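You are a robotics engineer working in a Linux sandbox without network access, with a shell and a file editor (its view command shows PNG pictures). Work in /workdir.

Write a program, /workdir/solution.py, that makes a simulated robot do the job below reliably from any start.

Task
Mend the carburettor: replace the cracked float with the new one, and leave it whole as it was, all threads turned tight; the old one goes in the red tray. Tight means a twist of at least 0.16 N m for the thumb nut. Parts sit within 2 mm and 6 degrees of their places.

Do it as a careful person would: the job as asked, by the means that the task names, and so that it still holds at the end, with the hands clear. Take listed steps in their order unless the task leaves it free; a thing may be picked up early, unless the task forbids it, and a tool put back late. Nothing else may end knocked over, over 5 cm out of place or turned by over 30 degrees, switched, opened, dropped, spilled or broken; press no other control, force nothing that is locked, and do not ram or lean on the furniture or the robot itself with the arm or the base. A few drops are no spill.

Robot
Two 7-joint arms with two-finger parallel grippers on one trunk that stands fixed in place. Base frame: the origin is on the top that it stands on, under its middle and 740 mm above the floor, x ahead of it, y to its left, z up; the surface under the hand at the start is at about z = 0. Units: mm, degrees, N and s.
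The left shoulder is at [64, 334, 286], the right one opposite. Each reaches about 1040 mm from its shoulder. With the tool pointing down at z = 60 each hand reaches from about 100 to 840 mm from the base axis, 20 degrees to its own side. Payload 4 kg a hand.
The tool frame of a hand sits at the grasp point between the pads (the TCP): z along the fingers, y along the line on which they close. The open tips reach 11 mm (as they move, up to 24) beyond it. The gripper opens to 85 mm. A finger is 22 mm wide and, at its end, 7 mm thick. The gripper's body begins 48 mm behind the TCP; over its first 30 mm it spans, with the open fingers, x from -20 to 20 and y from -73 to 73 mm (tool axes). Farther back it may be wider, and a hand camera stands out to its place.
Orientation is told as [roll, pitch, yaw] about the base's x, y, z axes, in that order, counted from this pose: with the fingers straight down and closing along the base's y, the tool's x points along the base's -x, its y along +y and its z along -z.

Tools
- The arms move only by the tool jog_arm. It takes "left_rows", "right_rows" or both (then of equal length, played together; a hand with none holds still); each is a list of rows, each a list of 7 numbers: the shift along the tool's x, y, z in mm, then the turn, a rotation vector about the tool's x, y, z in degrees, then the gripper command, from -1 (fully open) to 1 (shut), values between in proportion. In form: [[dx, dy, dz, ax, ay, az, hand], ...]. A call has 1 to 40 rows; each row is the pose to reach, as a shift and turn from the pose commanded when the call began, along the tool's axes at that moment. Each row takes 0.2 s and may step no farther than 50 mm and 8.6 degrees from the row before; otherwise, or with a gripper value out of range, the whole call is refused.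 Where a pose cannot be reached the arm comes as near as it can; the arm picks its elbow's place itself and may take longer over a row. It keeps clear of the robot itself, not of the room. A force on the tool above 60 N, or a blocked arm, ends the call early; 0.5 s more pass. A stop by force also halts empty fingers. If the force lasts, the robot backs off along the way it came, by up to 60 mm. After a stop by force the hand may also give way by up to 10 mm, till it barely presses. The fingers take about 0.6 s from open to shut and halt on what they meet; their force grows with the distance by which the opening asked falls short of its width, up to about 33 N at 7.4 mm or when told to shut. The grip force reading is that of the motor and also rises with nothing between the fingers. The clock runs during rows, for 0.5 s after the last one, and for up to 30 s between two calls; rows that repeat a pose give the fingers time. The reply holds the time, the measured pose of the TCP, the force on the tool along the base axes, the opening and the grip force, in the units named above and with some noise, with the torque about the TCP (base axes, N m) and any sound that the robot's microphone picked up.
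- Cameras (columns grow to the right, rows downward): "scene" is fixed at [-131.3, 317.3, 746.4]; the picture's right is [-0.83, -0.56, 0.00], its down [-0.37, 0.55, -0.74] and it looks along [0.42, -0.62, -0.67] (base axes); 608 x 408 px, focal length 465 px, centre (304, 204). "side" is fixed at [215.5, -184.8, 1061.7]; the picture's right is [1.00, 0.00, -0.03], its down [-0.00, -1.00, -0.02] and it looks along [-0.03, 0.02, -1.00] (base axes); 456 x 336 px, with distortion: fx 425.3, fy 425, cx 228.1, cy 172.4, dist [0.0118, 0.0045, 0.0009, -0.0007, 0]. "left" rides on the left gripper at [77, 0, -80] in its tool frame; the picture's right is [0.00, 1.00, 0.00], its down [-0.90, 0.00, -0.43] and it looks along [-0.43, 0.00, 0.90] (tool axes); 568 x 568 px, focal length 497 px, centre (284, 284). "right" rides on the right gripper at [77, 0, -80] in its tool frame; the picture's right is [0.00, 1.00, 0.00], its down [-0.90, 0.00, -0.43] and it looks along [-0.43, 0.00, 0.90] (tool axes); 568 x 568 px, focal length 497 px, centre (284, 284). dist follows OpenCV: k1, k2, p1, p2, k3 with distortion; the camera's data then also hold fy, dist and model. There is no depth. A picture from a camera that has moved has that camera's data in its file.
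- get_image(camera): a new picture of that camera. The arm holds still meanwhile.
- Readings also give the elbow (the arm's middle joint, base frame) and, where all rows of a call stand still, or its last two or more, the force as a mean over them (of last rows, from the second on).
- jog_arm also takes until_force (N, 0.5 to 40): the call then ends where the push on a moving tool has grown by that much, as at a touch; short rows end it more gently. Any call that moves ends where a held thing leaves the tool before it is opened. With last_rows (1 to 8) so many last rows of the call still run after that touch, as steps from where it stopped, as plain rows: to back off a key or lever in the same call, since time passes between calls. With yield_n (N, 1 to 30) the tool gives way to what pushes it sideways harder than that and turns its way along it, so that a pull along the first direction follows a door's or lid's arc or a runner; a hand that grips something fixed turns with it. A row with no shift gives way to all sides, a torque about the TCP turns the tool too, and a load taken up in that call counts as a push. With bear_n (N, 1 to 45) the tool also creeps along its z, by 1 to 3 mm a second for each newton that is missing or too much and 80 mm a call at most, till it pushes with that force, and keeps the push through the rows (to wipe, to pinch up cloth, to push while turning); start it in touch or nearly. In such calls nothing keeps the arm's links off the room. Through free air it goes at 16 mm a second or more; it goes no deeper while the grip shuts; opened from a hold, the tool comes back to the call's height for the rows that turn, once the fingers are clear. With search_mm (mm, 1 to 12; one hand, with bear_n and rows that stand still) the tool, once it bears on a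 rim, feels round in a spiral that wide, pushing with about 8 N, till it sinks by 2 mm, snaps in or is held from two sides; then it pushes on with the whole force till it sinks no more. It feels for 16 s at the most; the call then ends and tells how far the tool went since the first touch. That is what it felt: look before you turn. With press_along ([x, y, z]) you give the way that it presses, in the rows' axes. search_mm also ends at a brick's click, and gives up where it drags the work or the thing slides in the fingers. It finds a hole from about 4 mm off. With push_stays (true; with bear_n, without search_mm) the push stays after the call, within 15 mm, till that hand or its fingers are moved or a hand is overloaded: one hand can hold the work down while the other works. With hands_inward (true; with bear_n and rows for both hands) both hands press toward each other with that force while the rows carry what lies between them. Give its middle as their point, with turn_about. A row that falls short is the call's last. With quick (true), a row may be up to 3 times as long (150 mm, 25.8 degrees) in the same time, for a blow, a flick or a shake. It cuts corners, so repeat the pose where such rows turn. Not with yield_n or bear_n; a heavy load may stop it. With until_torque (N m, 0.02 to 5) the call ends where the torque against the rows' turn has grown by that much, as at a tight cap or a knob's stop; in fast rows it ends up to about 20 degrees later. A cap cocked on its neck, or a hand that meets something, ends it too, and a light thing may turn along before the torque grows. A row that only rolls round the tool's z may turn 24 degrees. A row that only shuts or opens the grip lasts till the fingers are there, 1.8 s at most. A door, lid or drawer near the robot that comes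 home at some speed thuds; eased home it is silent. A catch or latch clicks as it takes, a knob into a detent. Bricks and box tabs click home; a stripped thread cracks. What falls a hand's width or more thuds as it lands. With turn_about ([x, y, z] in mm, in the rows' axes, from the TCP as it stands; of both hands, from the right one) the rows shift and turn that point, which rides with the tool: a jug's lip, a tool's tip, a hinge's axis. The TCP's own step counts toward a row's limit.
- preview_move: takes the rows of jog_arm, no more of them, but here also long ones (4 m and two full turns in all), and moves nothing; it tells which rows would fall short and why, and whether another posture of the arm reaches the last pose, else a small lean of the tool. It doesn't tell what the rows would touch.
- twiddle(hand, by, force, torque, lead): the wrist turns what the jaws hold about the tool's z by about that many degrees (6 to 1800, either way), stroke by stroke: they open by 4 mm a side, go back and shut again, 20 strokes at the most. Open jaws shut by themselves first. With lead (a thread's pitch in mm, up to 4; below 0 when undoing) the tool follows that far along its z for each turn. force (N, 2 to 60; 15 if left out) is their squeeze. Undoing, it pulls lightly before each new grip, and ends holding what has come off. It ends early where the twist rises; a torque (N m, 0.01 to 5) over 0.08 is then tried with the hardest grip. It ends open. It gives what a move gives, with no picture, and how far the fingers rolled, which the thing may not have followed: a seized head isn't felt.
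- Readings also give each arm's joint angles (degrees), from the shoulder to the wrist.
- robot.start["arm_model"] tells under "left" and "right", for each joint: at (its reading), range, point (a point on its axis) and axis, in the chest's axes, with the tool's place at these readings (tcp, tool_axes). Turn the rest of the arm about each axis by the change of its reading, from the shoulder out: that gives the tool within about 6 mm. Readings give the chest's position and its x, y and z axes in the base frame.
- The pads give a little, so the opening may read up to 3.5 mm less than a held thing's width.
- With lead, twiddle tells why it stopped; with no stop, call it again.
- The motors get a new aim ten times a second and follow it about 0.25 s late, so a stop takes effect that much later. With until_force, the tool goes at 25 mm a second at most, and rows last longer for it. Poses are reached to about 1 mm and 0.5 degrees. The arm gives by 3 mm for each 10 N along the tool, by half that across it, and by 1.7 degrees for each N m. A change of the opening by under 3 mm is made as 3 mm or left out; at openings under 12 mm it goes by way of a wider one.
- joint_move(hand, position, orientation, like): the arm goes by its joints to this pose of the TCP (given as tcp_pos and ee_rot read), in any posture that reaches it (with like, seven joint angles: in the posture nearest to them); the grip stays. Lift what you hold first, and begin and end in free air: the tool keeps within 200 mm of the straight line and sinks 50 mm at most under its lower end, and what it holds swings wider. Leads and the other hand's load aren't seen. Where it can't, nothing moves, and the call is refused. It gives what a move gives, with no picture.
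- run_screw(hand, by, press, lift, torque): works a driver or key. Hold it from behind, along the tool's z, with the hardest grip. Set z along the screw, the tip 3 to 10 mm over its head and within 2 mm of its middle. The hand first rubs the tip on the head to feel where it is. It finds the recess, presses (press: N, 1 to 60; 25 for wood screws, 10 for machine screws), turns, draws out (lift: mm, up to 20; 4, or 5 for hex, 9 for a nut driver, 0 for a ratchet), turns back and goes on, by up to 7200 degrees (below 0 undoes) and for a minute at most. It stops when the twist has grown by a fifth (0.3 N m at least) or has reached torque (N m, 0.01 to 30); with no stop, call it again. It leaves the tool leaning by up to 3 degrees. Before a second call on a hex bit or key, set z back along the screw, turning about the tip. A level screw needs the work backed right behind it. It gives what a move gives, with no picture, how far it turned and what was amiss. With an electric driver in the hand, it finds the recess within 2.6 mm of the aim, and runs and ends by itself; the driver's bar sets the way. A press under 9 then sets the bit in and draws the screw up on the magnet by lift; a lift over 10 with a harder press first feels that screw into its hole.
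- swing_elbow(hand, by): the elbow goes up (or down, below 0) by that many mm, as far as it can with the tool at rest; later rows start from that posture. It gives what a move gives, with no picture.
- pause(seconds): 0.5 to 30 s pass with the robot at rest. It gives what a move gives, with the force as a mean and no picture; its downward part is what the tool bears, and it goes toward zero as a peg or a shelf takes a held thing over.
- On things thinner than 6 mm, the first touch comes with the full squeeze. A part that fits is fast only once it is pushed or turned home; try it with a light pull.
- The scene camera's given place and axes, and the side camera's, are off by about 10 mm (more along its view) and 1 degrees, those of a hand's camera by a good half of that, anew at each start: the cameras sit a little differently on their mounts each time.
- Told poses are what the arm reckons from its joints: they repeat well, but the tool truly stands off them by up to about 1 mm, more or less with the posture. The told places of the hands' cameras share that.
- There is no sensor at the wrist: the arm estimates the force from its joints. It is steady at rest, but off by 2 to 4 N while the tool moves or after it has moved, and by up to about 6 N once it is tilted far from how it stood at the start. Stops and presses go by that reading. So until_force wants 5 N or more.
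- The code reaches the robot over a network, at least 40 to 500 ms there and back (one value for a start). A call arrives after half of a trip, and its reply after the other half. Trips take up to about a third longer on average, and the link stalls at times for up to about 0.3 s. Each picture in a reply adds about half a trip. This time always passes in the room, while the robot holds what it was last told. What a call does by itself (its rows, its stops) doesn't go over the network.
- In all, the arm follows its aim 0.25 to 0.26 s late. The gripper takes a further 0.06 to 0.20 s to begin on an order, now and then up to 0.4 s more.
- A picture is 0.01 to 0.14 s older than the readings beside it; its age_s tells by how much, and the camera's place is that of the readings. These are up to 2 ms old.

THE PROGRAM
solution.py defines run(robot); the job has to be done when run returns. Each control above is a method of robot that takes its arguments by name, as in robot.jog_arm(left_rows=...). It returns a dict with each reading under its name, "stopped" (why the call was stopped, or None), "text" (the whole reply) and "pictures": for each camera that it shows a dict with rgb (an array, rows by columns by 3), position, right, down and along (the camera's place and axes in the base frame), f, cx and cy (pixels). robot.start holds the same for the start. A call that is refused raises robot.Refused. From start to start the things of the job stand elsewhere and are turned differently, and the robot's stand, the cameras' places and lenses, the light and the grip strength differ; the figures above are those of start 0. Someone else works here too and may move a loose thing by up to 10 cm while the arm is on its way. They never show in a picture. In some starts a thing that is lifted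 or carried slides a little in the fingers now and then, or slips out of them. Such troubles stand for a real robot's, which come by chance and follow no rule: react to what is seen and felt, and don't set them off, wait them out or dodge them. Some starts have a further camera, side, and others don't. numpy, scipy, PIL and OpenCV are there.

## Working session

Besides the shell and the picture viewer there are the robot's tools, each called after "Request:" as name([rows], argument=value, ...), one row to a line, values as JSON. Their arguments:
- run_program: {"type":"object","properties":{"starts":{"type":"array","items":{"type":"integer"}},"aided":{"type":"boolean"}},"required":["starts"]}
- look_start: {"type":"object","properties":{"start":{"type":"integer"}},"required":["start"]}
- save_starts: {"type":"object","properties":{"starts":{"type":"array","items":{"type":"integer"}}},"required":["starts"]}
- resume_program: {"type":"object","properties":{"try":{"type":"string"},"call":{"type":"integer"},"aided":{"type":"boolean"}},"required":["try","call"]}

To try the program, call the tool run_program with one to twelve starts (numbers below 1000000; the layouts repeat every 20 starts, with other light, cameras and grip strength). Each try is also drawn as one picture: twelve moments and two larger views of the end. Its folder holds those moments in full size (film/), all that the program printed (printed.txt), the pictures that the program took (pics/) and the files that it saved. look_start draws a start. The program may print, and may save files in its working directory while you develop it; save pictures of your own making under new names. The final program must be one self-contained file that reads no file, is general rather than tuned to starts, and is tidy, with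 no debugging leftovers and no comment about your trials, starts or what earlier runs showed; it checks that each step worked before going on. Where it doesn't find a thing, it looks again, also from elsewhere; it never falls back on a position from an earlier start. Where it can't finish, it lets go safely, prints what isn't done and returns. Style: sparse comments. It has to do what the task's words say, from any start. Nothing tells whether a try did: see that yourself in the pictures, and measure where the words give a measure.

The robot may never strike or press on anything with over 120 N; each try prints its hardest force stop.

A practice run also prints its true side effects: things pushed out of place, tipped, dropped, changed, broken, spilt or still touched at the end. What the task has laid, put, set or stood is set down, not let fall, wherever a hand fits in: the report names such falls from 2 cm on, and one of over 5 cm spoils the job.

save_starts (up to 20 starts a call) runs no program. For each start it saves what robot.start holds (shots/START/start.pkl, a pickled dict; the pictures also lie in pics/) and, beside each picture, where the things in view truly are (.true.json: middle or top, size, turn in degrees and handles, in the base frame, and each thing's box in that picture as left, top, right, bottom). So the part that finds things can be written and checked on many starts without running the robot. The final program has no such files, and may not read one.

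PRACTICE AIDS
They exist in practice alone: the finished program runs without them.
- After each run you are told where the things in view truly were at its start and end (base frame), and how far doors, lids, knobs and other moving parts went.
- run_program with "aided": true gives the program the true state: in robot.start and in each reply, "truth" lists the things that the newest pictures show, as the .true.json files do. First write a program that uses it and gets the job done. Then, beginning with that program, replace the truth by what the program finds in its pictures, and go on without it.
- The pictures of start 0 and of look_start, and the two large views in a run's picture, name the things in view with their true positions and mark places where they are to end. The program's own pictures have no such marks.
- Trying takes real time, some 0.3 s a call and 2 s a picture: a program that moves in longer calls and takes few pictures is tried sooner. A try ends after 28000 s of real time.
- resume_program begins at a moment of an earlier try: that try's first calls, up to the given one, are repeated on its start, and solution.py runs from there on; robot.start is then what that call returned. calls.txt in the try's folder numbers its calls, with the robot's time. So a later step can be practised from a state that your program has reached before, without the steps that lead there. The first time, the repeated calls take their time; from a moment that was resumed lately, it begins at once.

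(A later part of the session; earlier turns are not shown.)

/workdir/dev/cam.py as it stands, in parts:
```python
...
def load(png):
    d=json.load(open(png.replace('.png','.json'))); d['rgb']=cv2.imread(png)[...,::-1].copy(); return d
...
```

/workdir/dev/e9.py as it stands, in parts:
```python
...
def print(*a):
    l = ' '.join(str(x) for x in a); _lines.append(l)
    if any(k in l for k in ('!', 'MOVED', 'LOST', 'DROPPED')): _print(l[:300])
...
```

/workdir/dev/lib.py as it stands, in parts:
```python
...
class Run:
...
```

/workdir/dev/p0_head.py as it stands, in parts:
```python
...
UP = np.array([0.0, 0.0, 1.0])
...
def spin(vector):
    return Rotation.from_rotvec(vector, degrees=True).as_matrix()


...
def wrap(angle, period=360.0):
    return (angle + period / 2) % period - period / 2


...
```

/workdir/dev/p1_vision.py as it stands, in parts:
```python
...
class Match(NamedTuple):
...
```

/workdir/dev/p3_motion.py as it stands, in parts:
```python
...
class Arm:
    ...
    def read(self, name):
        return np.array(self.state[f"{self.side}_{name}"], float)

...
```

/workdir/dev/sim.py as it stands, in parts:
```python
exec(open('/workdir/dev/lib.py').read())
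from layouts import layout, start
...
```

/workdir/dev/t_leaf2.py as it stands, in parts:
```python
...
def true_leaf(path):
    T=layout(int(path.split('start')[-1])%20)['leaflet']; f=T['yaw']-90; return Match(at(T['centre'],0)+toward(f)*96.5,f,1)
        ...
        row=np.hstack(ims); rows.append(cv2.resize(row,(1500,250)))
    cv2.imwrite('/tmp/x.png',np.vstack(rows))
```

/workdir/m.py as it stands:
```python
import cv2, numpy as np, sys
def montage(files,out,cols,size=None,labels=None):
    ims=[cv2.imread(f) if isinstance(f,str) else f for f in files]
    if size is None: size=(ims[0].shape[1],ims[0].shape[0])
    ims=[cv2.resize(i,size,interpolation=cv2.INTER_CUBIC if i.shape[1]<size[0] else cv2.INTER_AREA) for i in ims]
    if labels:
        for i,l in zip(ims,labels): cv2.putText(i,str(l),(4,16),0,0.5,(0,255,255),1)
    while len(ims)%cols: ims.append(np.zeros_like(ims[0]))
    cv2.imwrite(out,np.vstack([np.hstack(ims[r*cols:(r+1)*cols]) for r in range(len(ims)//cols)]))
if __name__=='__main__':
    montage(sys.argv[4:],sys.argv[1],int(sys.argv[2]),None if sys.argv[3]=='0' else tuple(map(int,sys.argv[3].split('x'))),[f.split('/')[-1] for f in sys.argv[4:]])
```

```bash
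cd /workdir && for s in 60 61 62 64; do echo == $s; n=$(grep -n FAILED runs/023_start$s/notes.txt | head -1 | cut -d: -f1); a=$(head -$n runs/023_start$s/notes.txt | grep -n INJECT | tail -1 | cut -d: -f1); sed -n "${a},${n}p" runs/023_start$s/notes.txt | grep "INJECT\|< find\|recognise\|Trouble\|set_down\|shut\|False" | sed 's/  */ /g' | cut -c1-170 | head -30; done
```

```text
== 60
 464 905.4 INJECT drop cover [184.9, -75.7, 187.1] /bring/fit/travel
 473 921.5 . recognise [195.3 -93.3 0. ] F[216.9 -89.5 28.2] t90 s0.40
 477 936.2 . recognise [ 52.5 -287.2 0. ] F[ 27.1 -289.8 28.2] t90 s0.46
 482 961.1 . recognise [ 20.3 -334.8 0. ] F[ 44.8 -318.3 28.2] t90 s0.66
 482 961.1 < find cover [184.8 -75.8 187. ] -> None top [ 44.8 -318.3 28.2] tilt 90 line 9.803964525755344 true [194.0, -86.0, 28.0] yaw -115.0 tilt 90
 490 994.6 . recognise [ -34.6 -346.3 0. ] F[ -40.8 -335.2 28.2] t90 s0.67
 494 1009.8 . recognise [ 21.7 -130.7 0. ] F[ 27.9 -160.4 28.2] t90 s0.02
 498 1024.8 . recognise [ -14.7 -304.3 0. ] F[ -35. -319.6 28.2] t90 s0.57
 502 1039.9 . recognise [ 20.3 -152. 0. ] F[ 25. -170.6 36. ] t0 s0.00
 510 1058.6 . recognise [194.5 -91. 0. ] F[217.9 -88.6 28.2] t90 s0.43
 514 1073.1 . recognise [ 52.2 -288.2 0. ] F[ 23.5 -294.5 28.2] t90 s0.47
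 519 1096.3 . recognise [ 15. -340. 0.] F[ 43.2 -321.4 28.2] t90 s0.66
 519 1096.3 < find cover [ 44.8 -318.3 28.2] -> None top [ 43.2 -321.4 28.2] tilt 90 line 14.014143576072852 
 519 1096.3 x take cover Trouble('there is no room to grip the cover')
 519 1096.3 x bring cover f Trouble('there is no room to grip the cover')
== 61
 627 1076.9 INJECT drop baffle ring [344.8, -135.0, 178.1] /bring/fit/travel
 637 1101.3 . recognise [ 75.3 -292.5 0. ] F[ 75.3 -290. 13.5] t90 s0.40
 640 1109.9 . recognise [ 232.8 -159.5 0. ] F[ 236.1 -161.5 9. ] t0 s0.02
 643 1116.4 . recognise [ 364.6 -135.5 84. ] F[ 372.4 -135.6 101.8] t90 s0.53
 647 1122.3 . travel P[ 35.2 106. 127.4] h49 l35 p-35 -> False at [112.5 88.4 308.1] err [ 0.7 0.8 -1. ] tw -23 w 39.9 F [-1.5 0.4 0.8] g 0.1 J [ 59 19 -34 86 11 78 -33]
 647 1122.3 . travel P[ 78.6 92.7 185.6] h34 l25 p-25 -> False at [112.5 88.4 308.1] err [ 0.7 0.8 -1. ] tw -23 w 39.9 F [-1.5 0.4 0.8] g 0.1 J [ 59 19 -34 86 11 78 -33]
 647 1122.3 . travel P[ 51.6 -90. 88. ] h-8 l42 p-42 -> False at [112.5 88.4 308.1] err [ 0.7 0.8 -1. ] tw -23 w 39.9 F [-1.5 0.4 0.8] g 0.1 J [ 59 19 -34 86 11 78 -33]
 647 1122.3 . travel P[ 51.6 -90. 88. ] h-8 l42 p-42 -> False at [112.5 88.4 308.1] err [ 0.7 0.8 -1. ] tw -23 w 39.9 F [-1.5 0.4 0.8] g 0.1 J [ 59 19 -34 86 11 78 -33]
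 647 1122.3 . travel P[ 67.3 -92.9 153.3] h172 l52 p52 -> False at [112.5 88.4 308.1] err [ 0.7 0.8 -1. ] tw -23 w 39.9 F [-1.5 0.4 0.8] g 0.1 J [ 59 19 -34 86 11 78 -33]
 647 1122.3 . travel P[ 23.3 -104.4 232.3] h-23 l0 p0 -> False at [112.5 88.4 308.1] err [ 0.7 0.8 -1. ] tw -23 w 39.9 F [-1.5 0.4 0.8] g 0.1 J [ 59 19 -34 86 11 78 -33]
 647 1122.3 . travel P[109.3 -66.3 102.4] h187 l50 p50 -> False at [112.5 88.4 308.1] err [ 0.7 0.8 -1. ] tw -23 w 39.9 F [-1.5 0.4 0.8] g 0.1 J [ 59 19 -34 86 11 78 -33]
 647 1122.3 . travel P[ 87.7 -68.1 114. ] h7 l20 p-20 -> False at [112.5 88.4 308.1] err [ 0.7 0.8 -1. ] tw -23 w 39.9 F [-1.5 0.4 0.8] g 0.1 J [ 59 19 -34 86 11 78 -33]
 647 1122.3 . travel P[ 70.7 -92.5 178.2] h-23 l0 p0 -> False at [112.5 88.4 308.1] err [ 0.7 0.8 -1. ] tw -23 w 39.9 F [-1.5 0.4 0.8] g 0.1 J [ 59 19 -34 86 11 78 -33]
 650 1130.1 . recognise [ 30. -75.2 0. ] F[ 24.2 -72.4 13.5] t90 s0.16
 650 1130.1 . travel P[108.6 -73.6 99.6] h155 l52 p52 -> False at [ 99.5 -66.8 232.8] err [-0.1 0.1 0.5] tw -75 w 39.9 F [ 1.7 -0.2 -0.9] g 0.1 J [ 52 1 -29 121 0 58 -75]
 653 1136.1 . recognise [ 33.5 -38.5 0. ] F[ 29.3 -41.8 13.5] t90 s0.61
 654 1136.1 . travel P[ 31.9 -115.8 309.1] h-38 l0 p0 -> False at [118.7 -6.7 90.6] err [-0. 0.1 -0.5] tw -60 w 39.9 F [ 0.6 -0.4 1.3] g 0.1 J [ 41 47 -26 102 -8 64 -39]
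 654 1136.1 . travel P[ 53.8 -63.9 309.1] h-8 l0 p0 -> False at [118.7 -6.7 90.6] err [-0. 0.1 -0.5] tw -60 w 39.9 F [ 0.6 -0.4 1.3] g 0.1 J [ 41 47 -26 102 -8 64 -39]
 657 1142.5 . travel P[103.2 13.9 111. ] h18 l42 p-42 -> False at [111.2 -27. 350.5] err [ 0.6 1.5 -0.5] tw -73 w 39.9 F [-0.3 -0.5 -1.6] g 0.1 J [ 46 2 -30 97 -4 83 -69]
 660 1148.1 . recognise [-38.2 -33.2 0. ] F[-24.1 -38.8 13.6] t0 s0.23
 660 1148.1 . travel P[ 13.1 100.2 88. ] h47 l42 p-42 -> False at [113.7 17.9 185.2] err [ 0.3 0.7 -0.4] tw -63 w 39.9 F [-0.9 0.9 0.3] g 0.1 J [ 43 30 -32 102 -5 67 -53]
 660 1148.1 . travel P[ 13.1 100.2 88. ] h47 l42 p-42 -> False at [113.7 17.9 185.2] err [ 0.3 0.7 -0.4] tw -63 w 39.9 F [-0.9 0.9 0.3] g 0.1 J [ 43 30 -32 102 -5 67 -53]
 660 1148.1 . travel P[ 24.5 111.5 153.3] h227 l52 p52 -> False at [113.7 17.9 185.2] err [ 0.3 0.7 -0.4] tw -63 w 39.9 F [-0.9 0.9 0.3] g 0.1 J [ 43 30 -32 102 -5 67 -53
 663 1154.7 . recognise [-50.5 31.5 0. ] F[-54.2 25.7 13.5] t90 s0.77
 663 1154.7 < find baffle ring [ 344.8 -135. 178. ] -> None top [-54.2 25.7 13.5] tilt 90 line -90.86851789637497 
 663 1154.7 . travel P[ 42.8 88.1 313.5] h213 l40 p40 -> False at [109.3 37.6 185.6] err [ 0.1 0.3 -0. ] tw -80 w 39.9 F [ 1.5 -0.5 -1.1] g 0.0 J [ 43 28 -30 105 -11 60 -
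 663 1154.7 . travel P[ 71.7 -39.1 302.5] h153 l45 p45 -> False at [109.3 37.6 185.6] err [ 0.1 0.3 -0. ] tw -80 w 39.9 F [ 1.5 -0.5 -1.1] g 0.0 J [ 43 28 -30 105 -11 60 
 666 1160.6 . travel P[101.2 -9.5 111. ] h-14 l42 p-42 -> False at [103.6 77.3 350.6] err [-0.1 0.9 -0.4] tw -66 w 39.9 F [ 1. 0.4 -1. ] g 0.1 J [ 56 18 -35 80 6 86 -72]
 669 1166.8 . recognise [-43.7 25.7 0. ] F[-37.1 34.8 22.7] t90 s0.97
 669 1166.8 < find baffle ring [-54.2 25.7 13.5] -> None top [-37.1 34.8 22.7] tilt 90 line 89.7533195527982 
== 62
 564 933.5 INJECT drop baffle ring [276.3, -6.7, 174.1] /bring/lay_aside/travel
 573 949.6 . recognise [ 265.8 -132.8 0. ] F[ 268.8 -128.9 13.5] t90 s0.49
 576 955.8 . recognise [286.3 -75.6 84. ] F[290.6 -76.6 97.5] t90 s0.62
 579 958.6 . recognise [292.3 -61.6 102. ] F[302.2 -67.5 120.5] t90 s0.54
 583 963.6 . travel P[ 92.3 -74. 108.5] h157 l45 p45 -> False at [116.1 11.4 309.4] err [0.4 0.2 0.6] tw -32 w 40.0 F [ 1.1 -0.8 0.9] g 0.0 J [ 46 8 -40 99 5 74 -38]
 586 971.2 . recognise [ 26.5 -45.5 0. ] F[ 20.7 -49.1 13.5] t90 s0.49
 586 971.2 . travel P[ 34.7 109.5 147.5] h46 l25 p-25 -> False at [ 95.4 -74.5 104.5] err [-0.1 0.6 0.5] tw -105 w 40.0 F [ 1.6 -1.8 1.6] g 0.0 J [ 33 25 -18 139 -41 34 -
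 586 971.2 . travel P[ 64.4 93.3 208.9] h31 l15 p-15 -> False at [ 95.4 -74.5 104.5] err [-0.1 0.6 0.5] tw -105 w 40.0 F [ 1.6 -1.8 1.6] g 0.0 J [ 33 25 -18 139 -41 34 -3
 589 975.8 . recognise [-54. -47.2 0. ] F[-48. -42.6 13.5] t90 s0.78
 593 991.4 . recognise [ 79. -294. 0.] F[ 74.6 -282.3 13.5] t90 s0.35
 602 1019.8 . recognise [ 30. -178.5 0. ] F[ 25.8 -173.7 9. ] t0 s0.00
 605 1028.7 . recognise [ 26.5 -283.5 0. ] F[ 36.9 -291.5 20.3] t90 s0.45
 608 1036.6 . recognise [ 51. -143.5 0. ] F[ 53.7 -140.6 16. ] t90 s0.07
 611 1044.6 . recognise [ -1.5 -297.5 0. ] F[ 1.9 -302.4 13.5] t90 s0.25
 619 1067.1 . recognise [ 311.8 -759.5 0. ] F[ 312.4 -747.9 13.5] t90 s0.17
 628 1095.8 . recognise [ 66.4 -399.7 0. ] F[ 63.7 -391.2 13.5] t90 s0.22
 631 1100.4 . recognise [ 69.9 -476.7 0. ] F[ 58.1 -482.2 16. ] t90 s0.08
 631 1100.4 . travel P[ 87.9 47.4 111.2] h19 l42 p-42 -> False at [ 86.5 -492. 126.1] err [-1.4 0.6 -0. ] tw -141 w 40.0 F [ 1.1 -1.7 0.6] g 0.1 J [ -37 16 35 138 2 46 -1
 631 1100.4 . travel P[106.3 10.1 185.6] h4 l25 p-25 -> False at [ 86.5 -492. 126.1] err [-1.4 0.6 -0. ] tw -141 w 40.0 F [ 1.1 -1.7 0.6] g 0.1 J [ -37 16 35 138 2 46 -15
 634 1107.8 . recognise [ -3.6 -375.2 0. ] F[ 3.6 -367.2 13.5] t90 s0.10
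 643 1135.3 . recognise [583. 126. 0.] F[580.7 130.4 13.5] t90 s0.05
 651 1155.9 . recognise [ 65. -290.5 0. ] F[ 66.3 -287.5 13.5] t90 s0.35
 655 1167.6 . recognise [362.3 -89.6 84. ] F[363.5 -87.2 104.7] t90 s0.55
 658 1170.4 . recognise [368.3 -87.6 102. ] F[367.3 -84.8 115.5] t90 s0.50
 665 1179.7 . recognise [ 261. -119. 0.] F[ 266.1 -124.8 16.1] t90 s0.31
 668 1184.3 . recognise [288.3 -81.6 84. ] F[291.3 -86.5 97.5] t90 s0.50
 671 1187.1 . recognise [295.3 -72.6 102. ] F[299.2 -75. 115.5] t90 s0.55
 675 1198.6 . recognise [ 65. -290.5 0. ] F[ 58.4 -279.5 13.5] t90 s0.41
 679 1212.8 . recognise [ 9. -318.5 0. ] F[ 10.4 -327.4 13.5] t90 s0.74
 679 1212.8 < find baffle ring [276.3 -6.8 174. ] -> None top [ 10.4 -327.4 13.5] tilt 90 line -30.536507758012338 
== 64
 191 369.4 INJECT drop second nut [516.5, 59.7, 182.1] /bring/lay_aside/travel
 226 428.4 . recognise [516.5 56. 0. ] F[516.6 53.3 25.3] t0 s1.00
 226 428.4 < find second nut [516.5 59.7 182.1] -> None top [516.6 53.3 25.3] tilt 0 line None true [517.0, 52.0, 15.0] yaw 137.0 tilt 0
 226 428.4 x take second nut Trouble('there is no room to grip the second nut')
 226 428.4 x bring second nut f Trouble('there is no room to grip the second nut')
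```

```bash
cd /workdir && for s in 65 66 67 68 70; do echo == $s; n=$(grep -n FAILED runs/023_start$s/notes.txt | head -1 | cut -d: -f1); a=$(head -$n runs/023_start$s/notes.txt | grep -n INJECT | tail -1 | cut -d: -f1); sed -n "${a},${n}p" runs/023_start$s/notes.txt | grep "INJECT\|< find\|recognise\|Trouble\|set_down\|shut\|False" | sed 's/  */ /g' | cut -c1-170 | head -32; done
```

```text
== 65
 297 598.6 INJECT drop cracked float [274.4, -346.3, 176.3] /bring/lay_in_tray/travel
 306 616.0 . recognise [ 272.8 -328.8 0. ] F[ 272.9 -330.4 26.4] t0 s0.49
 313 627.4 . recognise [ 275. -322. 0.] F[ 272.9 -328.1 26.5] t0 s0.50
 324 644.8 . recognise [ 276.8 -334.2 0. ] F[ 265.6 -336. 21.8] t90 s0.37
 339 668.8 . recognise [ 278.5 -311.5 0. ] F[ 270.2 -322.8 22.3] t0 s0.46
 346 682.2 . recognise [ 261. -337.8 0. ] F[ 270.7 -327.8 18. ] t0 s0.38
 357 700.8 . recognise [ 264.5 -346.5 0. ] F[ 274.8 -333.4 27. ] t90 s0.41
 364 715.5 . recognise [ 254. -329. 0.] F[ 250.1 -332.8 21.8] t90 s0.54
 375 736.7 . recognise [ 256.3 -320.8 0. ] F[ 249.1 -310.9 21.8] t90 s0.37
 390 769.3 . recognise [ 296. -357. 0.] F[ 285.4 -347.9 18. ] t0 s0.38
 401 791.1 . recognise [ 257.5 -311.5 0. ] F[ 245.2 -314.5 21.8] t90 s0.54
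 402 791.1 x find cracked float [ 274.5 -346.3 176.1] Trouble('the cracked float is not to be found')
 402 791.1 x bring cracked float f Trouble('the cracked float is not to be found')
== 66
 415 726.8 INJECT drop cover [286.7, -30.3, 187.3] /bring/fit/travel
 424 746.4 . recognise [ 235.9 -138.8 0. ] F[ 233.9 -112.9 28.2] t90 s0.64
 427 751.6 . recognise [282.4 -67.2 102. ] F[278.6 -54.6 130.2] t90 s0.46
 430 755.7 . recognise [276.2 -69. 84. ] F[280. -51.2 112.2] t90 s0.46
 433 760.8 . recognise [ 263.9 -123. 0. ] F[266.5 -94.8 28.2] t90 s0.49
 436 765.7 . recognise [ 213.2 -156.3 0. ] F[ 214.2 -121.7 28.2] t90 s0.37
 443 776.7 . recognise [ 236.5 -134.8 0. ] F[ 233.1 -113.2 28.2] t90 s0.59
 446 784.8 . recognise [ 19.5 -329. 0. ] F[ 32.8 -350.4 28.2] t90 s0.70
 446 784.8 < find cover [286.7 -30.3 187.2] -> None top [ 32.8 -350.4 28.2] tilt 90 line -20.94435442511754 true [240.0, -128.0, 28.0] yaw -158.0 tilt 90
 453 808.4 . recognise [ 73.1 -479.9 0. ] F[ 63.6 -483.5 28.2] t90 s0.23
 454 818.0 . travel P[ 23.7 -214.7 141.1] h-298 l35 p-35 -> False at [ 148.9 -232.8 270. ] err [0. 0. 0.] tw -294 w 85.0 F [-1.7 1.1 0.1] g 0.2 J [ -93 -70 -28 125 -19 11
 455 819.5 . travel P[ 78.7 -207.2 185.6] h-313 l30 p-30 -> False at [ 147.9 -232. 270. ] err [0. 0. 0.] tw -296 w 85.0 F [-1.2 -0.2 -0.9] g 0.1 J [ -94 -71 -28 125 -19 1
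 456 821.2 . travel P[ 19.4 -234. 124.9] h-292 l42 p-42 -> False at [ 148. -232.1 270. ] err [0. 0. 0.] tw -296 w 85.0 F [-1.1 -0.1 -0.9] g 0.0 J [ -94 -71 -28 125 -19 11
 461 839.9 . recognise [ -35.4 -371.4 0. ] F[ -19.5 -363.9 28.2] t90 s0.68
 461 839.9 < find cover [ 32.8 -350.4 28.2] -> None top [ -19.5 -363.9 28.2] tilt 90 line 81.63700608189927 true [240.0, -128.0, 28.0] yaw -158.0 tilt 90
 461 839.9 x take cover Trouble('there is no room to grip the cover')
 461 839.9 x bring cover f Trouble('there is no room to grip the cover')
== 67
 315 676.9 INJECT drop cracked float [273.0, -166.3, 176.3] /bring/lay_in_tray/travel
 324 698.2 . recognise [ 289.3 -128.9 0. ] F[ 287. -126.9 18. ] t0 s0.55
 331 715.9 . recognise [ 289. -129.5 0. ] F[ 287.8 -129.2 21.2] t0 s0.62
 334 723.9 . recognise [315.7 -94.3 84. ] F[ 330.5 -110.8 105.8] t90 s0.47
 349 745.6 . recognise [295.7 -93.1 84. ] F[281.8 -78.3 105.8] t90 s0.48
 364 769.2 . recognise [294.9 -73.1 84. ] F[305.7 -81.4 106.1] t0 s0.50
 371 780.5 . recognise [316.7 -77.3 84. ] F[327.6 -87.7 105.8] t90 s0.48
 406 838.5 . recognise [316.3 -52.3 84. ] F[335.5 -51.1 105.8] t90 s0.48
 411 845.2 x find cracked float [ 273. -166.2 176.1] Trouble('the cracked float is not to be found')
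 411 845.2 x bring cracked float f Trouble('the cracked float is not to be found')
== 68
 425 835.7 INJECT drop baffle ring [320.6, -149.3, 158.8] /bring/fit/travel
 435 861.0 . recognise [ 59.9 -289.3 0. ] F[ 53.2 -288.3 13.5] t90 s0.42
 438 871.9 . recognise [ 236.6 -156.3 0. ] F[ 239. -161.6 9. ] t0 s0.00
 441 879.6 . recognise [ 359.9 -139.5 84. ] F[ 362.8 -141.5 100.2] t90 s0.53
 442 879.6 . travel P[ 80.1 78.9 299.4] h1 l5 p-5 -> False at [ 374. -129.6 207.6] err [-0.2 0.3 -0.4] tw -0 w 40.0 F [-2.2 -0.6 0.3] g 0.0 J [ 2 20 -40 107 15 58 -16]
 442 879.6 . travel P[ 35.2 77.7 320.9] h181 l35 p35 -> False at [ 374. -129.6 207.6] err [-0.2 0.3 -0.4] tw -0 w 40.0 F [-2.2 -0.6 0.3] g 0.0 J [ 2 20 -40 107 15 58 -16]
 445 886.9 . travel P[ 76. 225.7 148. ] h-56 l25 p-25 -> False at [104.5 122.8 351.1] err [ 0.1 1.1 -0. ] tw -69 w 40.0 F [ 0. -1.8 0.8] g 0.0 J [ 55 27 -45 71 14 90 -81]
 445 886.9 . travel P[ 49.1 212.2 221.3] h109 l45 p45 -> False at [104.5 122.8 351.1] err [ 0.1 1.1 -0. ] tw -69 w 40.0 F [ 0. -1.8 0.8] g 0.0 J [ 55 27 -45 71 14 90 -81]
 445 886.9 . travel P[ 35. 111.8 128. ] h49 l35 p-35 -> False at [104.5 122.8 351.1] err [ 0.1 1.1 -0. ] tw -69 w 40.0 F [ 0. -1.8 0.8] g 0.0 J [ 55 27 -45 71 14 90 -81]
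 445 886.9 . travel P[ 64.7 89.6 198.5] h34 l20 p-20 -> False at [104.5 122.8 351.1] err [ 0.1 1.1 -0. ] tw -69 w 40.0 F [ 0. -1.8 0.8] g 0.0 J [ 55 27 -45 71 14 90 -81]
 445 886.9 . travel P[ 91. -86.6 128. ] h-9 l35 p-35 -> False at [104.5 122.8 351.1] err [ 0.1 1.1 -0. ] tw -69 w 40.0 F [ 0. -1.8 0.8] g 0.0 J [ 55 27 -45 71 14 90 -81]
 445 886.9 . travel P[ 81.8 -85.2 209.3] h-9 l15 p-15 -> False at [104.5 122.8 351.1] err [ 0.1 1.1 -0. ] tw -69 w 40.0 F [ 0. -1.8 0.8] g 0.0 J [ 55 27 -45 71 14 90 -81]
 445 886.9 . travel P[ 89.9 -94. 108.2] h158 l45 p45 -> False at [104.5 122.8 351.1] err [ 0.1 1.1 -0. ] tw -69 w 40.0 F [ 0. -1.8 0.8] g 0.0 J [ 55 27 -45 71 14 90 -81]
 445 886.9 . travel P[105.8 -55.3 98.7] h188 l52 p52 -> False at [104.5 122.8 351.1] err [ 0.1 1.1 -0. ] tw -69 w 40.0 F [ 0. -1.8 0.8] g 0.0 J [ 55 27 -45 71 14 90 -81]
 448 895.2 . recognise [ 23. -66.5 0. ] F[ 14.2 -62.9 13.5] t90 s0.13
 452 904.6 . travel P[ 71.6 237.7 98.7] h123 l52 p52 -> False at [353. 201.4 298.8] err [-0.2 0.7 -0.6] tw -126 w 40.0 F [ 1.3 -0.3 3. ] g 0.0 J [ 51 43 -21 47 10 88 -131
 452 904.6 . travel P[ 71.6 237.7 98.7] h123 l52 p52 -> False at [353. 201.4 298.8] err [-0.2 0.7 -0.6] tw -126 w 40.0 F [ 1.3 -0.3 3. ] g 0.0 J [ 51 43 -21 47 10 88 -131
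 455 912.0 . recognise [ 26.5 308. 0. ] F[ 19.7 309.7 13.5] t90 s0.69
 455 912.0 < find baffle ring [ 320.6 -149.3 158.8] -> None top [ 19.7 309.7 13.5] tilt 90 line 64.91863641250987 
 455 912.0 . travel P[ 56.4 199.4 312.7] h109 l40 p40 -> False at [137. 252.3 138.3] err [-0.3 0.3 -0.2] tw -109 w 40.0 F [0.6 2. 2.4] g 0.1 J [ 47 51 -39 79 0 52 -99]
 456 919.4 . travel P[106.7 232.6 312.7] h139 l40 p40 -> False at [117.7 240.4 322.6] err [0. 0. 0.] tw -5 w 40.0 F [-2.2 -0.6 1.6] g 0.1 J [ 67 45 -49 48 32 98 -22]
 457 920.3 . travel P[119.9 221.8 363.3] h-41 l0 p0 -> False at [117.6 240.2 325. ] err [0. 0. 0.] tw -5 w 40.0 F [-1.5 1.1 1.3] g 0.0 J [ 67 45 -49 48 32 98 -22]
 458 921.2 . travel P[108. 177.3 417.4] h-56 l0 p0 -> False at [117.7 240.2 324.7] err [0. 0. 0.] tw -5 w 40.0 F [-1.5 1. 1.3] g 0.1 J [ 67 45 -49 48 32 98 -22]
 465 932.3 . recognise [ 254. -168. 0.] F[ 252. -165. 19.7] t90 s0.35
 468 936.7 . recognise [ 289.9 -131.5 84. ] F[ 300.2 -139.6 97.5] t90 s0.46
 471 939.6 . recognise [ 298.9 -119.5 102. ] F[ 302.1 -123.5 115.5] t90 s0.64
 475 951.9 . recognise [ 61.5 -287. 0. ] F[ 52.6 -279.1 13.5] t90 s0.39
 479 967.3 . recognise [ 26.5 -308. 0. ] F[ 14.2 -299.5 13.5] t90 s0.68
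 479 967.3 < find baffle ring [ 19.7 309.7 13.5] -> None top [ 14.2 -299.5 13.5] tilt 90 line 154.53382202921486 
 479 967.3 x take baffle ring Trouble('there is no room to grip the baffle ring')
 479 967.3 x bring baffle ring f Trouble('there is no room to grip the baffle ring')
== 70
 233 446.9 INJECT drop cover [359.6, -203.2, 193.6] /bring/lay_aside/travel
 242 462.7 . recognise [ 534.7 -343.3 0. ] F[ 551.7 -367.7 28.2] t90 s0.61
 245 472.6 . recognise [ 261.7 -157.8 0. ] F[ 260.8 -150.9 28.2] t90 s0.37
 248 481.1 . recognise [ 340.5 -151.1 102. ] F[ 343.2 -165.4 133.1] t90 s0.48
 255 493.6 . recognise [ 521.2 -358.2 0. ] F[ 551.5 -367.7 28.2] t90 s0.59
 258 498.3 . recognise [ 544.5 -339.5 0. ] F[ 551.4 -367.9 28.2] t90 s0.61
 261 503.2 . recognise [ 502.5 -381.5 0. ] F[ 507.6 -416.4 28.2] t90 s0.34
 269 527.7 . recognise [ 2. -443.3 0. ] F[ 16.7 -425.3 28.2] t90 s0.15
 274 554.0 . recognise [ 54.5 -287. 0. ] F[ 53.7 -311. 28.2] t90 s0.41
 274 554.0 . travel P[115.8 27.9 122.6] h183 l45 p45 -> False at [ 81.5 -220.9 122.3] err [-0.6 -0.3 -0.3] tw 169 w 85.2 F [ 0.1 0.1 -0.2] g 0.1 J [ 55 35 -22 128 6 64 16
 274 554.0 . travel P[ 89.4 74. 123.2] h48 l25 p-25 -> False at [ 81.5 -220.9 122.3] err [-0.6 -0.3 -0.3] tw 169 w 85.2 F [ 0.1 0.1 -0.2] g 0.1 J [ 55 35 -22 128 6 64 164
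 278 574.6 . recognise [44. 24.5 0. ] F[32.1 15.2 34.6] t90 s0.43
 282 591.7 . recognise [ 28.2 -373.6 0. ] F[ -6. -376.6 28.2] t90 s0.38
 291 619.6 . recognise [ 10.8 -189. 0. ] F[ 11.7 -174.2 28.2] t90 s0.09
 294 631.3 . recognise [ 12.5 -320.2 0. ] F[ 8.5 -334.2 28.2] t90 s0.74
 294 631.3 < find cover [ 359.7 -203.3 193.5] -> None top [ 8.5 -334.2 28.2] tilt 90 line 168.70932044434454 true [536.0, -354.0, 28.0] yaw -132.0 tilt 90
 304 673.5 . recognise [ -24.2 -228.1 0. ] F[ 11.9 -247.4 28.2] t90 s0.04
 307 681.1 . recognise [ -35.5 -195.4 0. ] F[ -53.1 -180.4 36. ] t0 s0.02
 310 692.6 . recognise [ 68. -235.3 0. ] F[ 74.8 -259.5 28.2] t90 s0.33
 313 702.4 . recognise [ 61. -120.7 0. ] F[ 63.3 -129.9 28.2] t90 s0.12
 321 726.1 . recognise [ 203.8 -815.5 0. ] F[ 212.7 -792.9 28.2] t90 s0.23
 324 733.5 . recognise [ 168.8 -815.5 0. ] F[ 180.6 -794. 28.2] t90 s0.25
 327 740.7 . recognise [ 125.1 -815.5 0. ] F[ 141.8 -793.6 28.2] t90 s0.24
 335 757.8 . recognise [ 521.6 -352.6 0. ] F[ 550.8 -367.9 28.2] t90 s0.58
 338 762.3 . recognise [ 546.8 -337.2 0. ] F[ 551.2 -367.5 28.2] t90 s0.61
 341 767.2 . recognise [ 497.8 -375.7 0. ] F[ 518. -376.9 28.2] t90 s0.37
 345 777.9 . travel P[ 94.7 4.4 124.9] h4 l42 p-42 -> False at [ 59.4 -128. 308.9] err [-0.4 0.8 -0.6] tw -32 w 85.2 F [ 2.4 -0.2 -1.9] g 0.1 J [168 45 140 119 -27 97 36]
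 345 777.9 . travel P[ 50. 114.1 199.6] h49 l25 p-25 -> False at [ 59.4 -128. 308.9] err [-0.4 0.8 -0.6] tw -32 w 85.2 F [ 2.4 -0.2 -1.9] g 0.1 J [168 45 140 119 -27 97 3
 351 800.9 . recognise [ 49.2 -290.5 0. ] F[ 56.8 -319.5 28.2] t90 s0.50
 357 826.8 . recognise [ 19.5 -441. 0. ] F[ 16.3 -443.9 28.2] t90 s0.16
 360 832.9 . recognise [ 34.4 -376.2 0. ] F[ 50.6 -350.4 28.2] t90 s0.37
 368 859.7 . recognise [ 5.5 -561.8 0. ] F[ 36.3 -555.6 28.2] t90 s0.05
```

```bash
cd /workdir && cat > /tmp/show2.py <<'EOF'
exec(open('/workdir/dev/lib.py').read())
ims=[]
for a in sys.argv[1:]:
    p,n=a.split(':'); R=Run('runs/'+p); n=min((k for k in R.file if k>=int(n))); print(a,n); im=cv2.resize(cv2.imread(R.file[n]),(380,380)); cv2.putText(im,a.split('start')[1],(5,15),0,.5,(0,255,255)); ims.append(im)
while len(ims)%4: ims.append(0*ims[0])
cv2.imwrite('/tmp/x.png',np.vstack([np.hstack(ims[i:i+4]) for i in range(0,len(ims),4)]))
EOF
python /tmp/show2.py 023_start60:473 023_start66:424 023_start70:242 023_start64:226 023_start65:306 023_start67:324 023_start62:567 023_start62:576 023_start68:428 023_start68:471 023_start61:630 023_start61:669 | tr '\n' ' '; for s in 62 68 64 71; do python - <<EOF
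import pickle
L=pickle.load(open('/workdir/runs/023_start$s/log.pkl','rb'))['log']
last=None
for e in L:
    for t in e['out'].get('truth') or []:
        if t['name']=='baffle ring' and 'centre' in t and (last is None or abs(t['centre'][0]-last[0])+abs(t['centre'][1]-last[1])>25 ) and t['centre'][2]<100: print($s,e['n'],t['centre'],t['tilt']); last=t['centre']
EOF
done
```

```text
023_start60:473 473 023_start66:424 424 023_start70:242 242 023_start64:226 226 023_start65:306 306 023_start67:324 324 023_start62:567 570 023_start62:576 576 023_start68:428 431 023_start68:471 471 023_start61:630 633 023_start61:669 669 62 276 [259.0, 14.0, 47.0] 0
62 396 [252.0, 39.0, 5.0] 0
68 251 [438.0, -180.0, 49.0] 1
64 262 [455.0, 120.0, 49.0] 0
64 344 [601.0, 179.0, 12.0] 44
71 261 [487.0, -175.0, 14.0] 90
```

View /tmp/x.png

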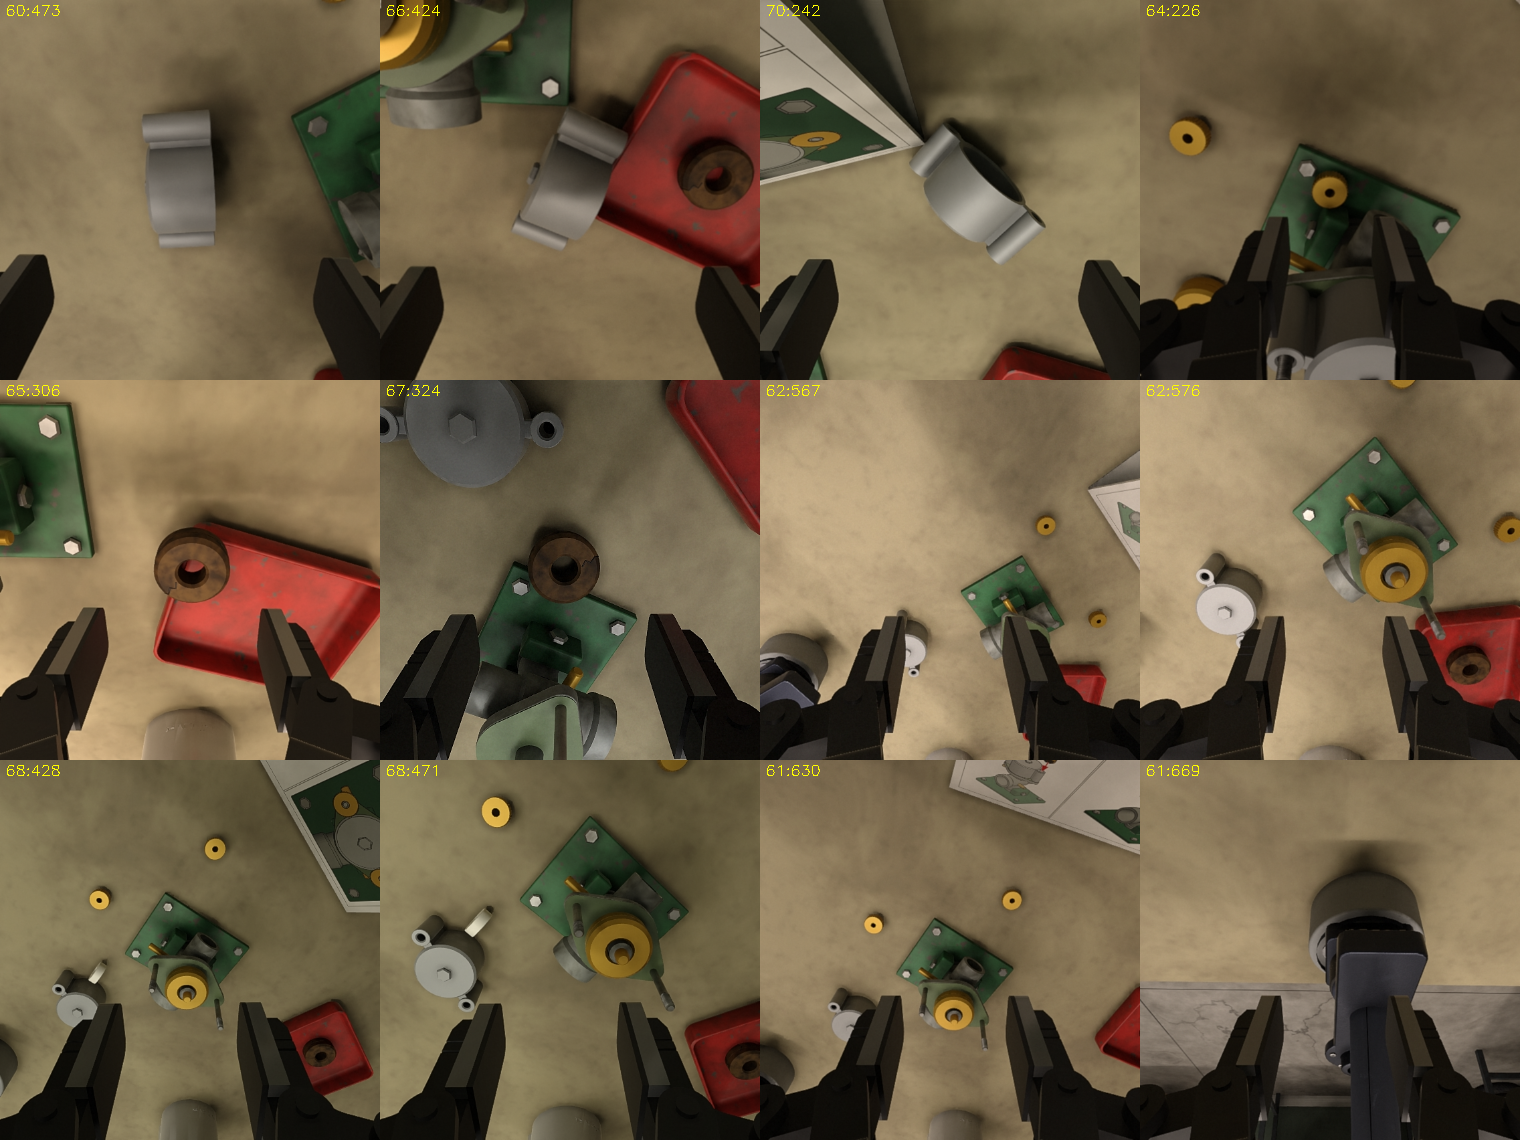

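```bash
cd /workdir && grep FAILED runs/023_start{64,71}/notes.txt | cut -c1-150; for s in 64 71; do grep "recognise\|< find" runs/023_start$s/notes.txt | sed 's/  */ /g' | awk -v a=$([ $s = 64 ] && echo 340 || echo 255) '$1>a && $1<a+22' | cut -c1-150; done; grep -h "< chart\|\. chart" runs/023_start*/notes.txt | sed 's/.*leaflet/leaflet/' | cut -c1-60 | tr '\n' ';'; python - <<'EOF'
exec(open('/workdir/dev/t_leaf2.py').read().split("if __name__")[0])
for p in sorted(glob.glob('runs/023_*')):
    m=Match(*Run(p).cal['leaflet']); t=true_leaf(p); print(p[-2:],((m.place-t.place)@spin(UP*t.yaw))[:2].round(),round(wrap(m.yaw-t.yaw)),end=' | ')
EOF
python /tmp/show2.py 023_start64:347 023_start71:264 023_start62:583 023_start62:597 >/dev/null; python - <<'EOF'
import cv2,glob,numpy as np
f=sorted(glob.glob('/workdir/runs/023_start62/film/*')); print(f[-3:])
a=cv2.imread('/tmp/x.png'); b=[cv2.resize(cv2.imread(x),(760,520)) for x in f[-2:]]
cv2.imwrite('/tmp/x.png',np.vstack([a,np.hstack(b)]))
EOF
```

```text
runs/023_start64/notes.txt: 226  428.4 FAILED second nut there is no room to grip the second nut
runs/023_start64/notes.txt: 509  924.5 FAILED baffle ring the baffle ring is not to be found
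runs/023_start64/notes.txt: 517  934.2 FAILED cover the fingers do not get round the cover
runs/023_start64/notes.txt: 525  943.8 FAILED first nut the fingers do not get round the first nut
runs/023_start64/notes.txt: 533  952.8 FAILED new float the fingers do not get round the new float
runs/023_start71/notes.txt: 381  837.9 FAILED baffle ring there is no room to grip the baffle ring
 352 624.6 . recognise [555.9 -27.9 84. ] F[550.2 -23.4 97.5] t90 s0.26
 355 627.1 . recognise [558.9 -27.9 102. ] F[560.8 -16.4 115.5] t90 s0.28
 269 549.1 . recognise [536.6 -65. 84. ] F[543.4 -77.8 97.5] t90 s0.54
 272 552.1 . recognise [527. -69. 102.] F[528.8 -68.5 115.5] t90 s0.42
leaflet M[ 429.7 -123.7    0. ] y177 s0.96 bare 1583 right t;leaflet M[ 555.6 -219.     0. ] y196 s0.76 bare 1941 right t;leaflet M[ 493.6 -216.6    0. ] y186 s0.76 bare 1558 right t;leaflet M[ 411.  -206.4    0. ] y180 s0.90 bare 1263 right t;leaflet M[476.9 205.    0. ] y260 s0.82 bare 2429 right tray;leaflet M[ 492.4 -267.4    0. ] y175 s0.51 bare 1650 right t;leaflet M[459.1 108.8   0. ] y245 s0.62 bare 1626 right tray;leaflet M[434.5 -75.7   0. ] y187 s0.70 bare 1673 right tray;leaflet M[529.9 -74.8   0. ] y160 s0.58 bare 2033 right tray;leaflet M[406.4 157.9   0. ] y285 s1.01 bare 1782 right tray;leaflet M[ 514.7 -123.     0. ] y192 s0.69 bare 1807 right t;leaflet M[ 641.9 -190.2    0. ] y95 s0.82 bare 2586 left tra;60 [-0.  4.] -1 | 61 [ 1. -4.] 0 | 62 [1. 3.] 0 | 63 [4. 2.] 0 | 64 [-1. -3.] -1 | 65 [ -0. -40.] 1 | 66 [ 0. -4.] 1 | 67 [0. 6.] 1 | 68 [2. 1.] 0 | 69 [-0. -5.] 0 | 70 [2. 2.] -1 | 71 [-2. -3.] 0 | ['/workdir/runs/023_start62/film/09_1108s.png', '/workdir/runs/023_start62/film/10_1282s.png', '/workdir/runs/023_start62/film/11_1458s.png']
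```

View /tmp/x.png

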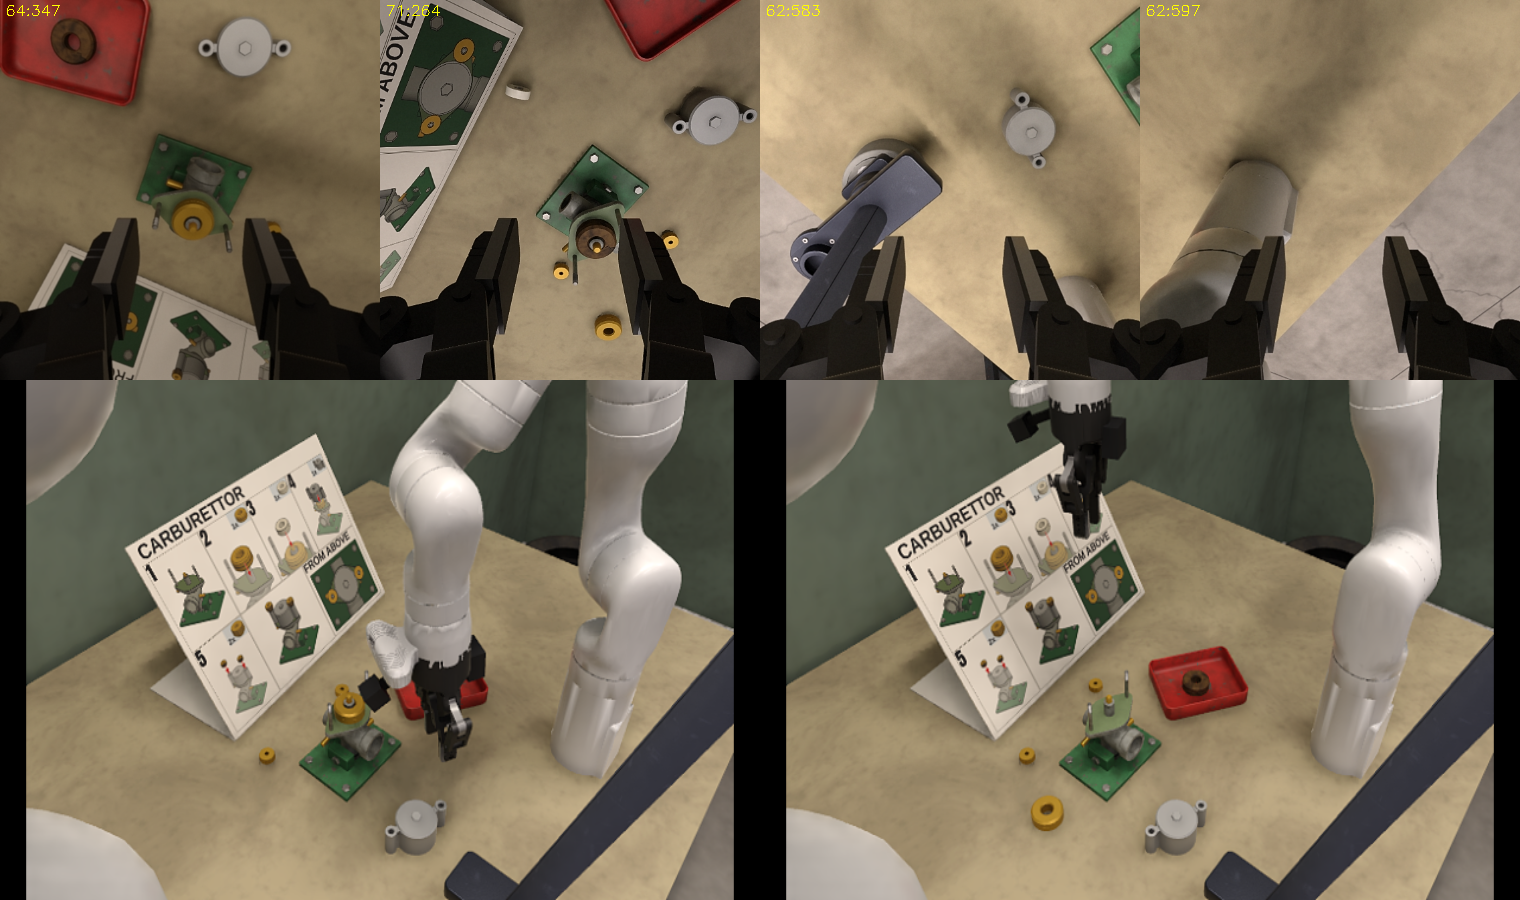

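```bash
cd /workdir && awk '$1>=503 && $1<=513' runs/023_start64/notes.txt | sed 's/  */ /g' | cut -c1-260 | head -24; awk '$1>=200 && $1<=204' runs/023_start68/notes.txt | sed 's/  */ /g' | cut -c1-260;  awk '$1>=355 && $1<=363' runs/023_start63/notes.txt | sed 's/  */ /g' | cut -c1-260
```

```text
 503 920.5 ! jog_arm right hand out of reach, approached as far as the arm can: row 1 (row 1: the arm would meet the other arm; short by 28.0 mm and 3.0 degrees)
 503 920.5 . travel P[167.2 158.8 417.7] h-63 l0 p0 -> False at [134.4 281.8 333. ] err [0. 0. 0.] tw -105 w 40.0 F [ 3.4 0.4 -3. ] g 0.0 J [ 88 46 24 33 -21 102 -98]
 505 921.9 ! jog_arm right hand out of reach, approached as far as the arm can: row 3 (row 3: the arm would meet the other arm; short by 0.0 mm and 3.0 degrees)
 505 921.9 . travel P[291.1 236.7 315. ] h-67 l25 p-25 -> False at [134.4 281.8 333. ] err [0. 0. 0.] tw -105 w 40.0 F [ 3.4 0.4 -3. ] g 0.0 J [ 88 46 24 33 -21 102 -98]
 507 923.3 ! jog_arm right hand out of reach, approached as far as the arm can: row 3 (row 3: the arm would meet the other arm; short by 0.0 mm and 3.0 degrees)
 507 923.3 . travel P[319.6 294.2 299. ] h-72 l20 p-20 -> False at [134.4 281.8 333.1] err [0. 0. 0.] tw -105 w 40.0 F [ 3.4 0.3 -2.9] g 0.2 J [ 88 46 24 33 -21 102 -98]
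 508 924.5 ! jog_arm right hand out of reach, approached as far as the arm can: row 3 (row 3: the arm would meet the other arm; short by 0.0 mm and 3.0 degrees)
 508 924.5 . travel P[342. 226.7 315. ] h-72 l25 p-25 -> False at [134.4 281.8 333. ] err [0. 0. 0.] tw -105 w 40.0 F [ 3.5 0.3 -3. ] g 0.1 J [ 88 46 24 33 -21 102 -98]
 509 924.5 x find baffle ring [ 33.3 430.8 13.5] Trouble('the baffle ring is not to be found')
 509 924.5 x take baffle ring Trouble('the baffle ring is not to be found')
 509 924.5 x bring baffle ring f Trouble('the baffle ring is not to be found')
 509 924.5 FAILED baffle ring the baffle ring is not to be found
 509 924.5 > withdraw 
 510 925.5 ! jog_arm right hand out of reach, approached as far as the arm can: row 1 (row 1: the arm would meet the other arm; short by 23.0 mm and 0.0 degrees)
 510 925.5 < withdraw -> None 
 510 925.5 > bring cover f
 510 925.5 > take cover
 512 928.2 ! jog_arm right hand out of reach, approached as far as the arm can: row 3 (row 3: the arm would meet the other arm; short by 0.0 mm and 3.0 degrees)
 512 928.2 . travel P[ 560.4 -150.1 83. ] h20 l0 p0 -> False at [134.4 281.9 332.9] err [0. 0. 0.] tw -105 w 85.3 F [ 3.4 0.3 -2.9] g 0.1 J [ 88 46 24 33 -21 102 -98]
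 513 929.4 ! jog_arm right hand out of reach, approached as far as the arm can: row 3 (row 3: the arm would meet the other arm; short by 0.0 mm and 3.0 degrees)
 513 929.4 . travel P[ 552. -153.2 85.7] h20 l30 p30 -> False at [134.4 281.9 332.9] err [0. 0. 0.] tw -105 w 85.3 F [ 3.4 0.3 -2.9] g 0.0 J [ 88 46 24 33 -21 102 -98]
 201 422.1 . measure second nut 14 -> True top [ 381.1 -166.5 14. ] yaw 0.0 s1.00 true [381.0, -167.0, 7.0] yaw -3.0 tilt 0
 203 426.3 ! jog_arm the right forearm leant on something, up to 6 N
 203 426.3 . feel 29.1 10 -> True at [ 392.5 -169.4 28.8] err [ 0.4 0.6 -0.3] tw 136 w 32.0 F [1.3 2.4 2.4] g 0.0 J [-13 66 -44 88 16 72 131]
 356 679.2 . measure cracked float 4 -> True top [ 269. -101.2 102. ] yaw 89.5 s0.60 true [270.0, -100.0, 93.0] yaw -90.0 tilt 0
 357 680.1 . settle -> None at [ 269.1 -101.1 110.3] err [0.1 0.1 0.3] tw 42 w 57.6 F [ 2.3 0.2 -2.5] g 0.1 J [ -92 -30 -120 126 -38 44 88]
 358 681.9 . shut kind -> True at [ 269.1 -101.1 110.4] err [0.1 0.1 0.4] tw 42 w 44.1 F [ 2.7 -0.3 -2. ] g 41.8 J [ -92 -30 -120 126 -38 44 88]
 359 684.2 . feel 146.0 18 -> True at [ 268.9 -101.8 146.4] err [-0.1 -0.6 0.4] tw 42 w 44.1 F [ 2.7 0.4 -0.3] g 41.6 J [ -86 -26 -114 124 -32 50 82]
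 359 684.2 < take cracked float -> True 
 359 684.2 > lay_in_tray cracked float
 360 689.2 ! jog_arm right hand out of reach, approached as far as the arm can: row 19 (row 19: joint 1, 7 at its end (1 is at the shoulder); short by 1.0 mm and 4.0 degrees)
 361 691.0 . straighten -> None at [ 221.4 -352.6 370.3] err [-0.1 0.6 0.3] tw 151 w 43.5 F [ 2.5 -0.3 -1.3] g 40.7 J [-145 7 -130 103 -1 102 157]
 362 695.8 . travel P[ 221.1 -354. 87.6] h143 l25 p25 -> True at [ 220.3 -354.1 87.5] err [-0.8 -0.1 -0.1] tw 151 w 43.5 F [ 0.9 -0.7 0.7] g 41.5 J [-63 42 -59 134 29 50 123]
```

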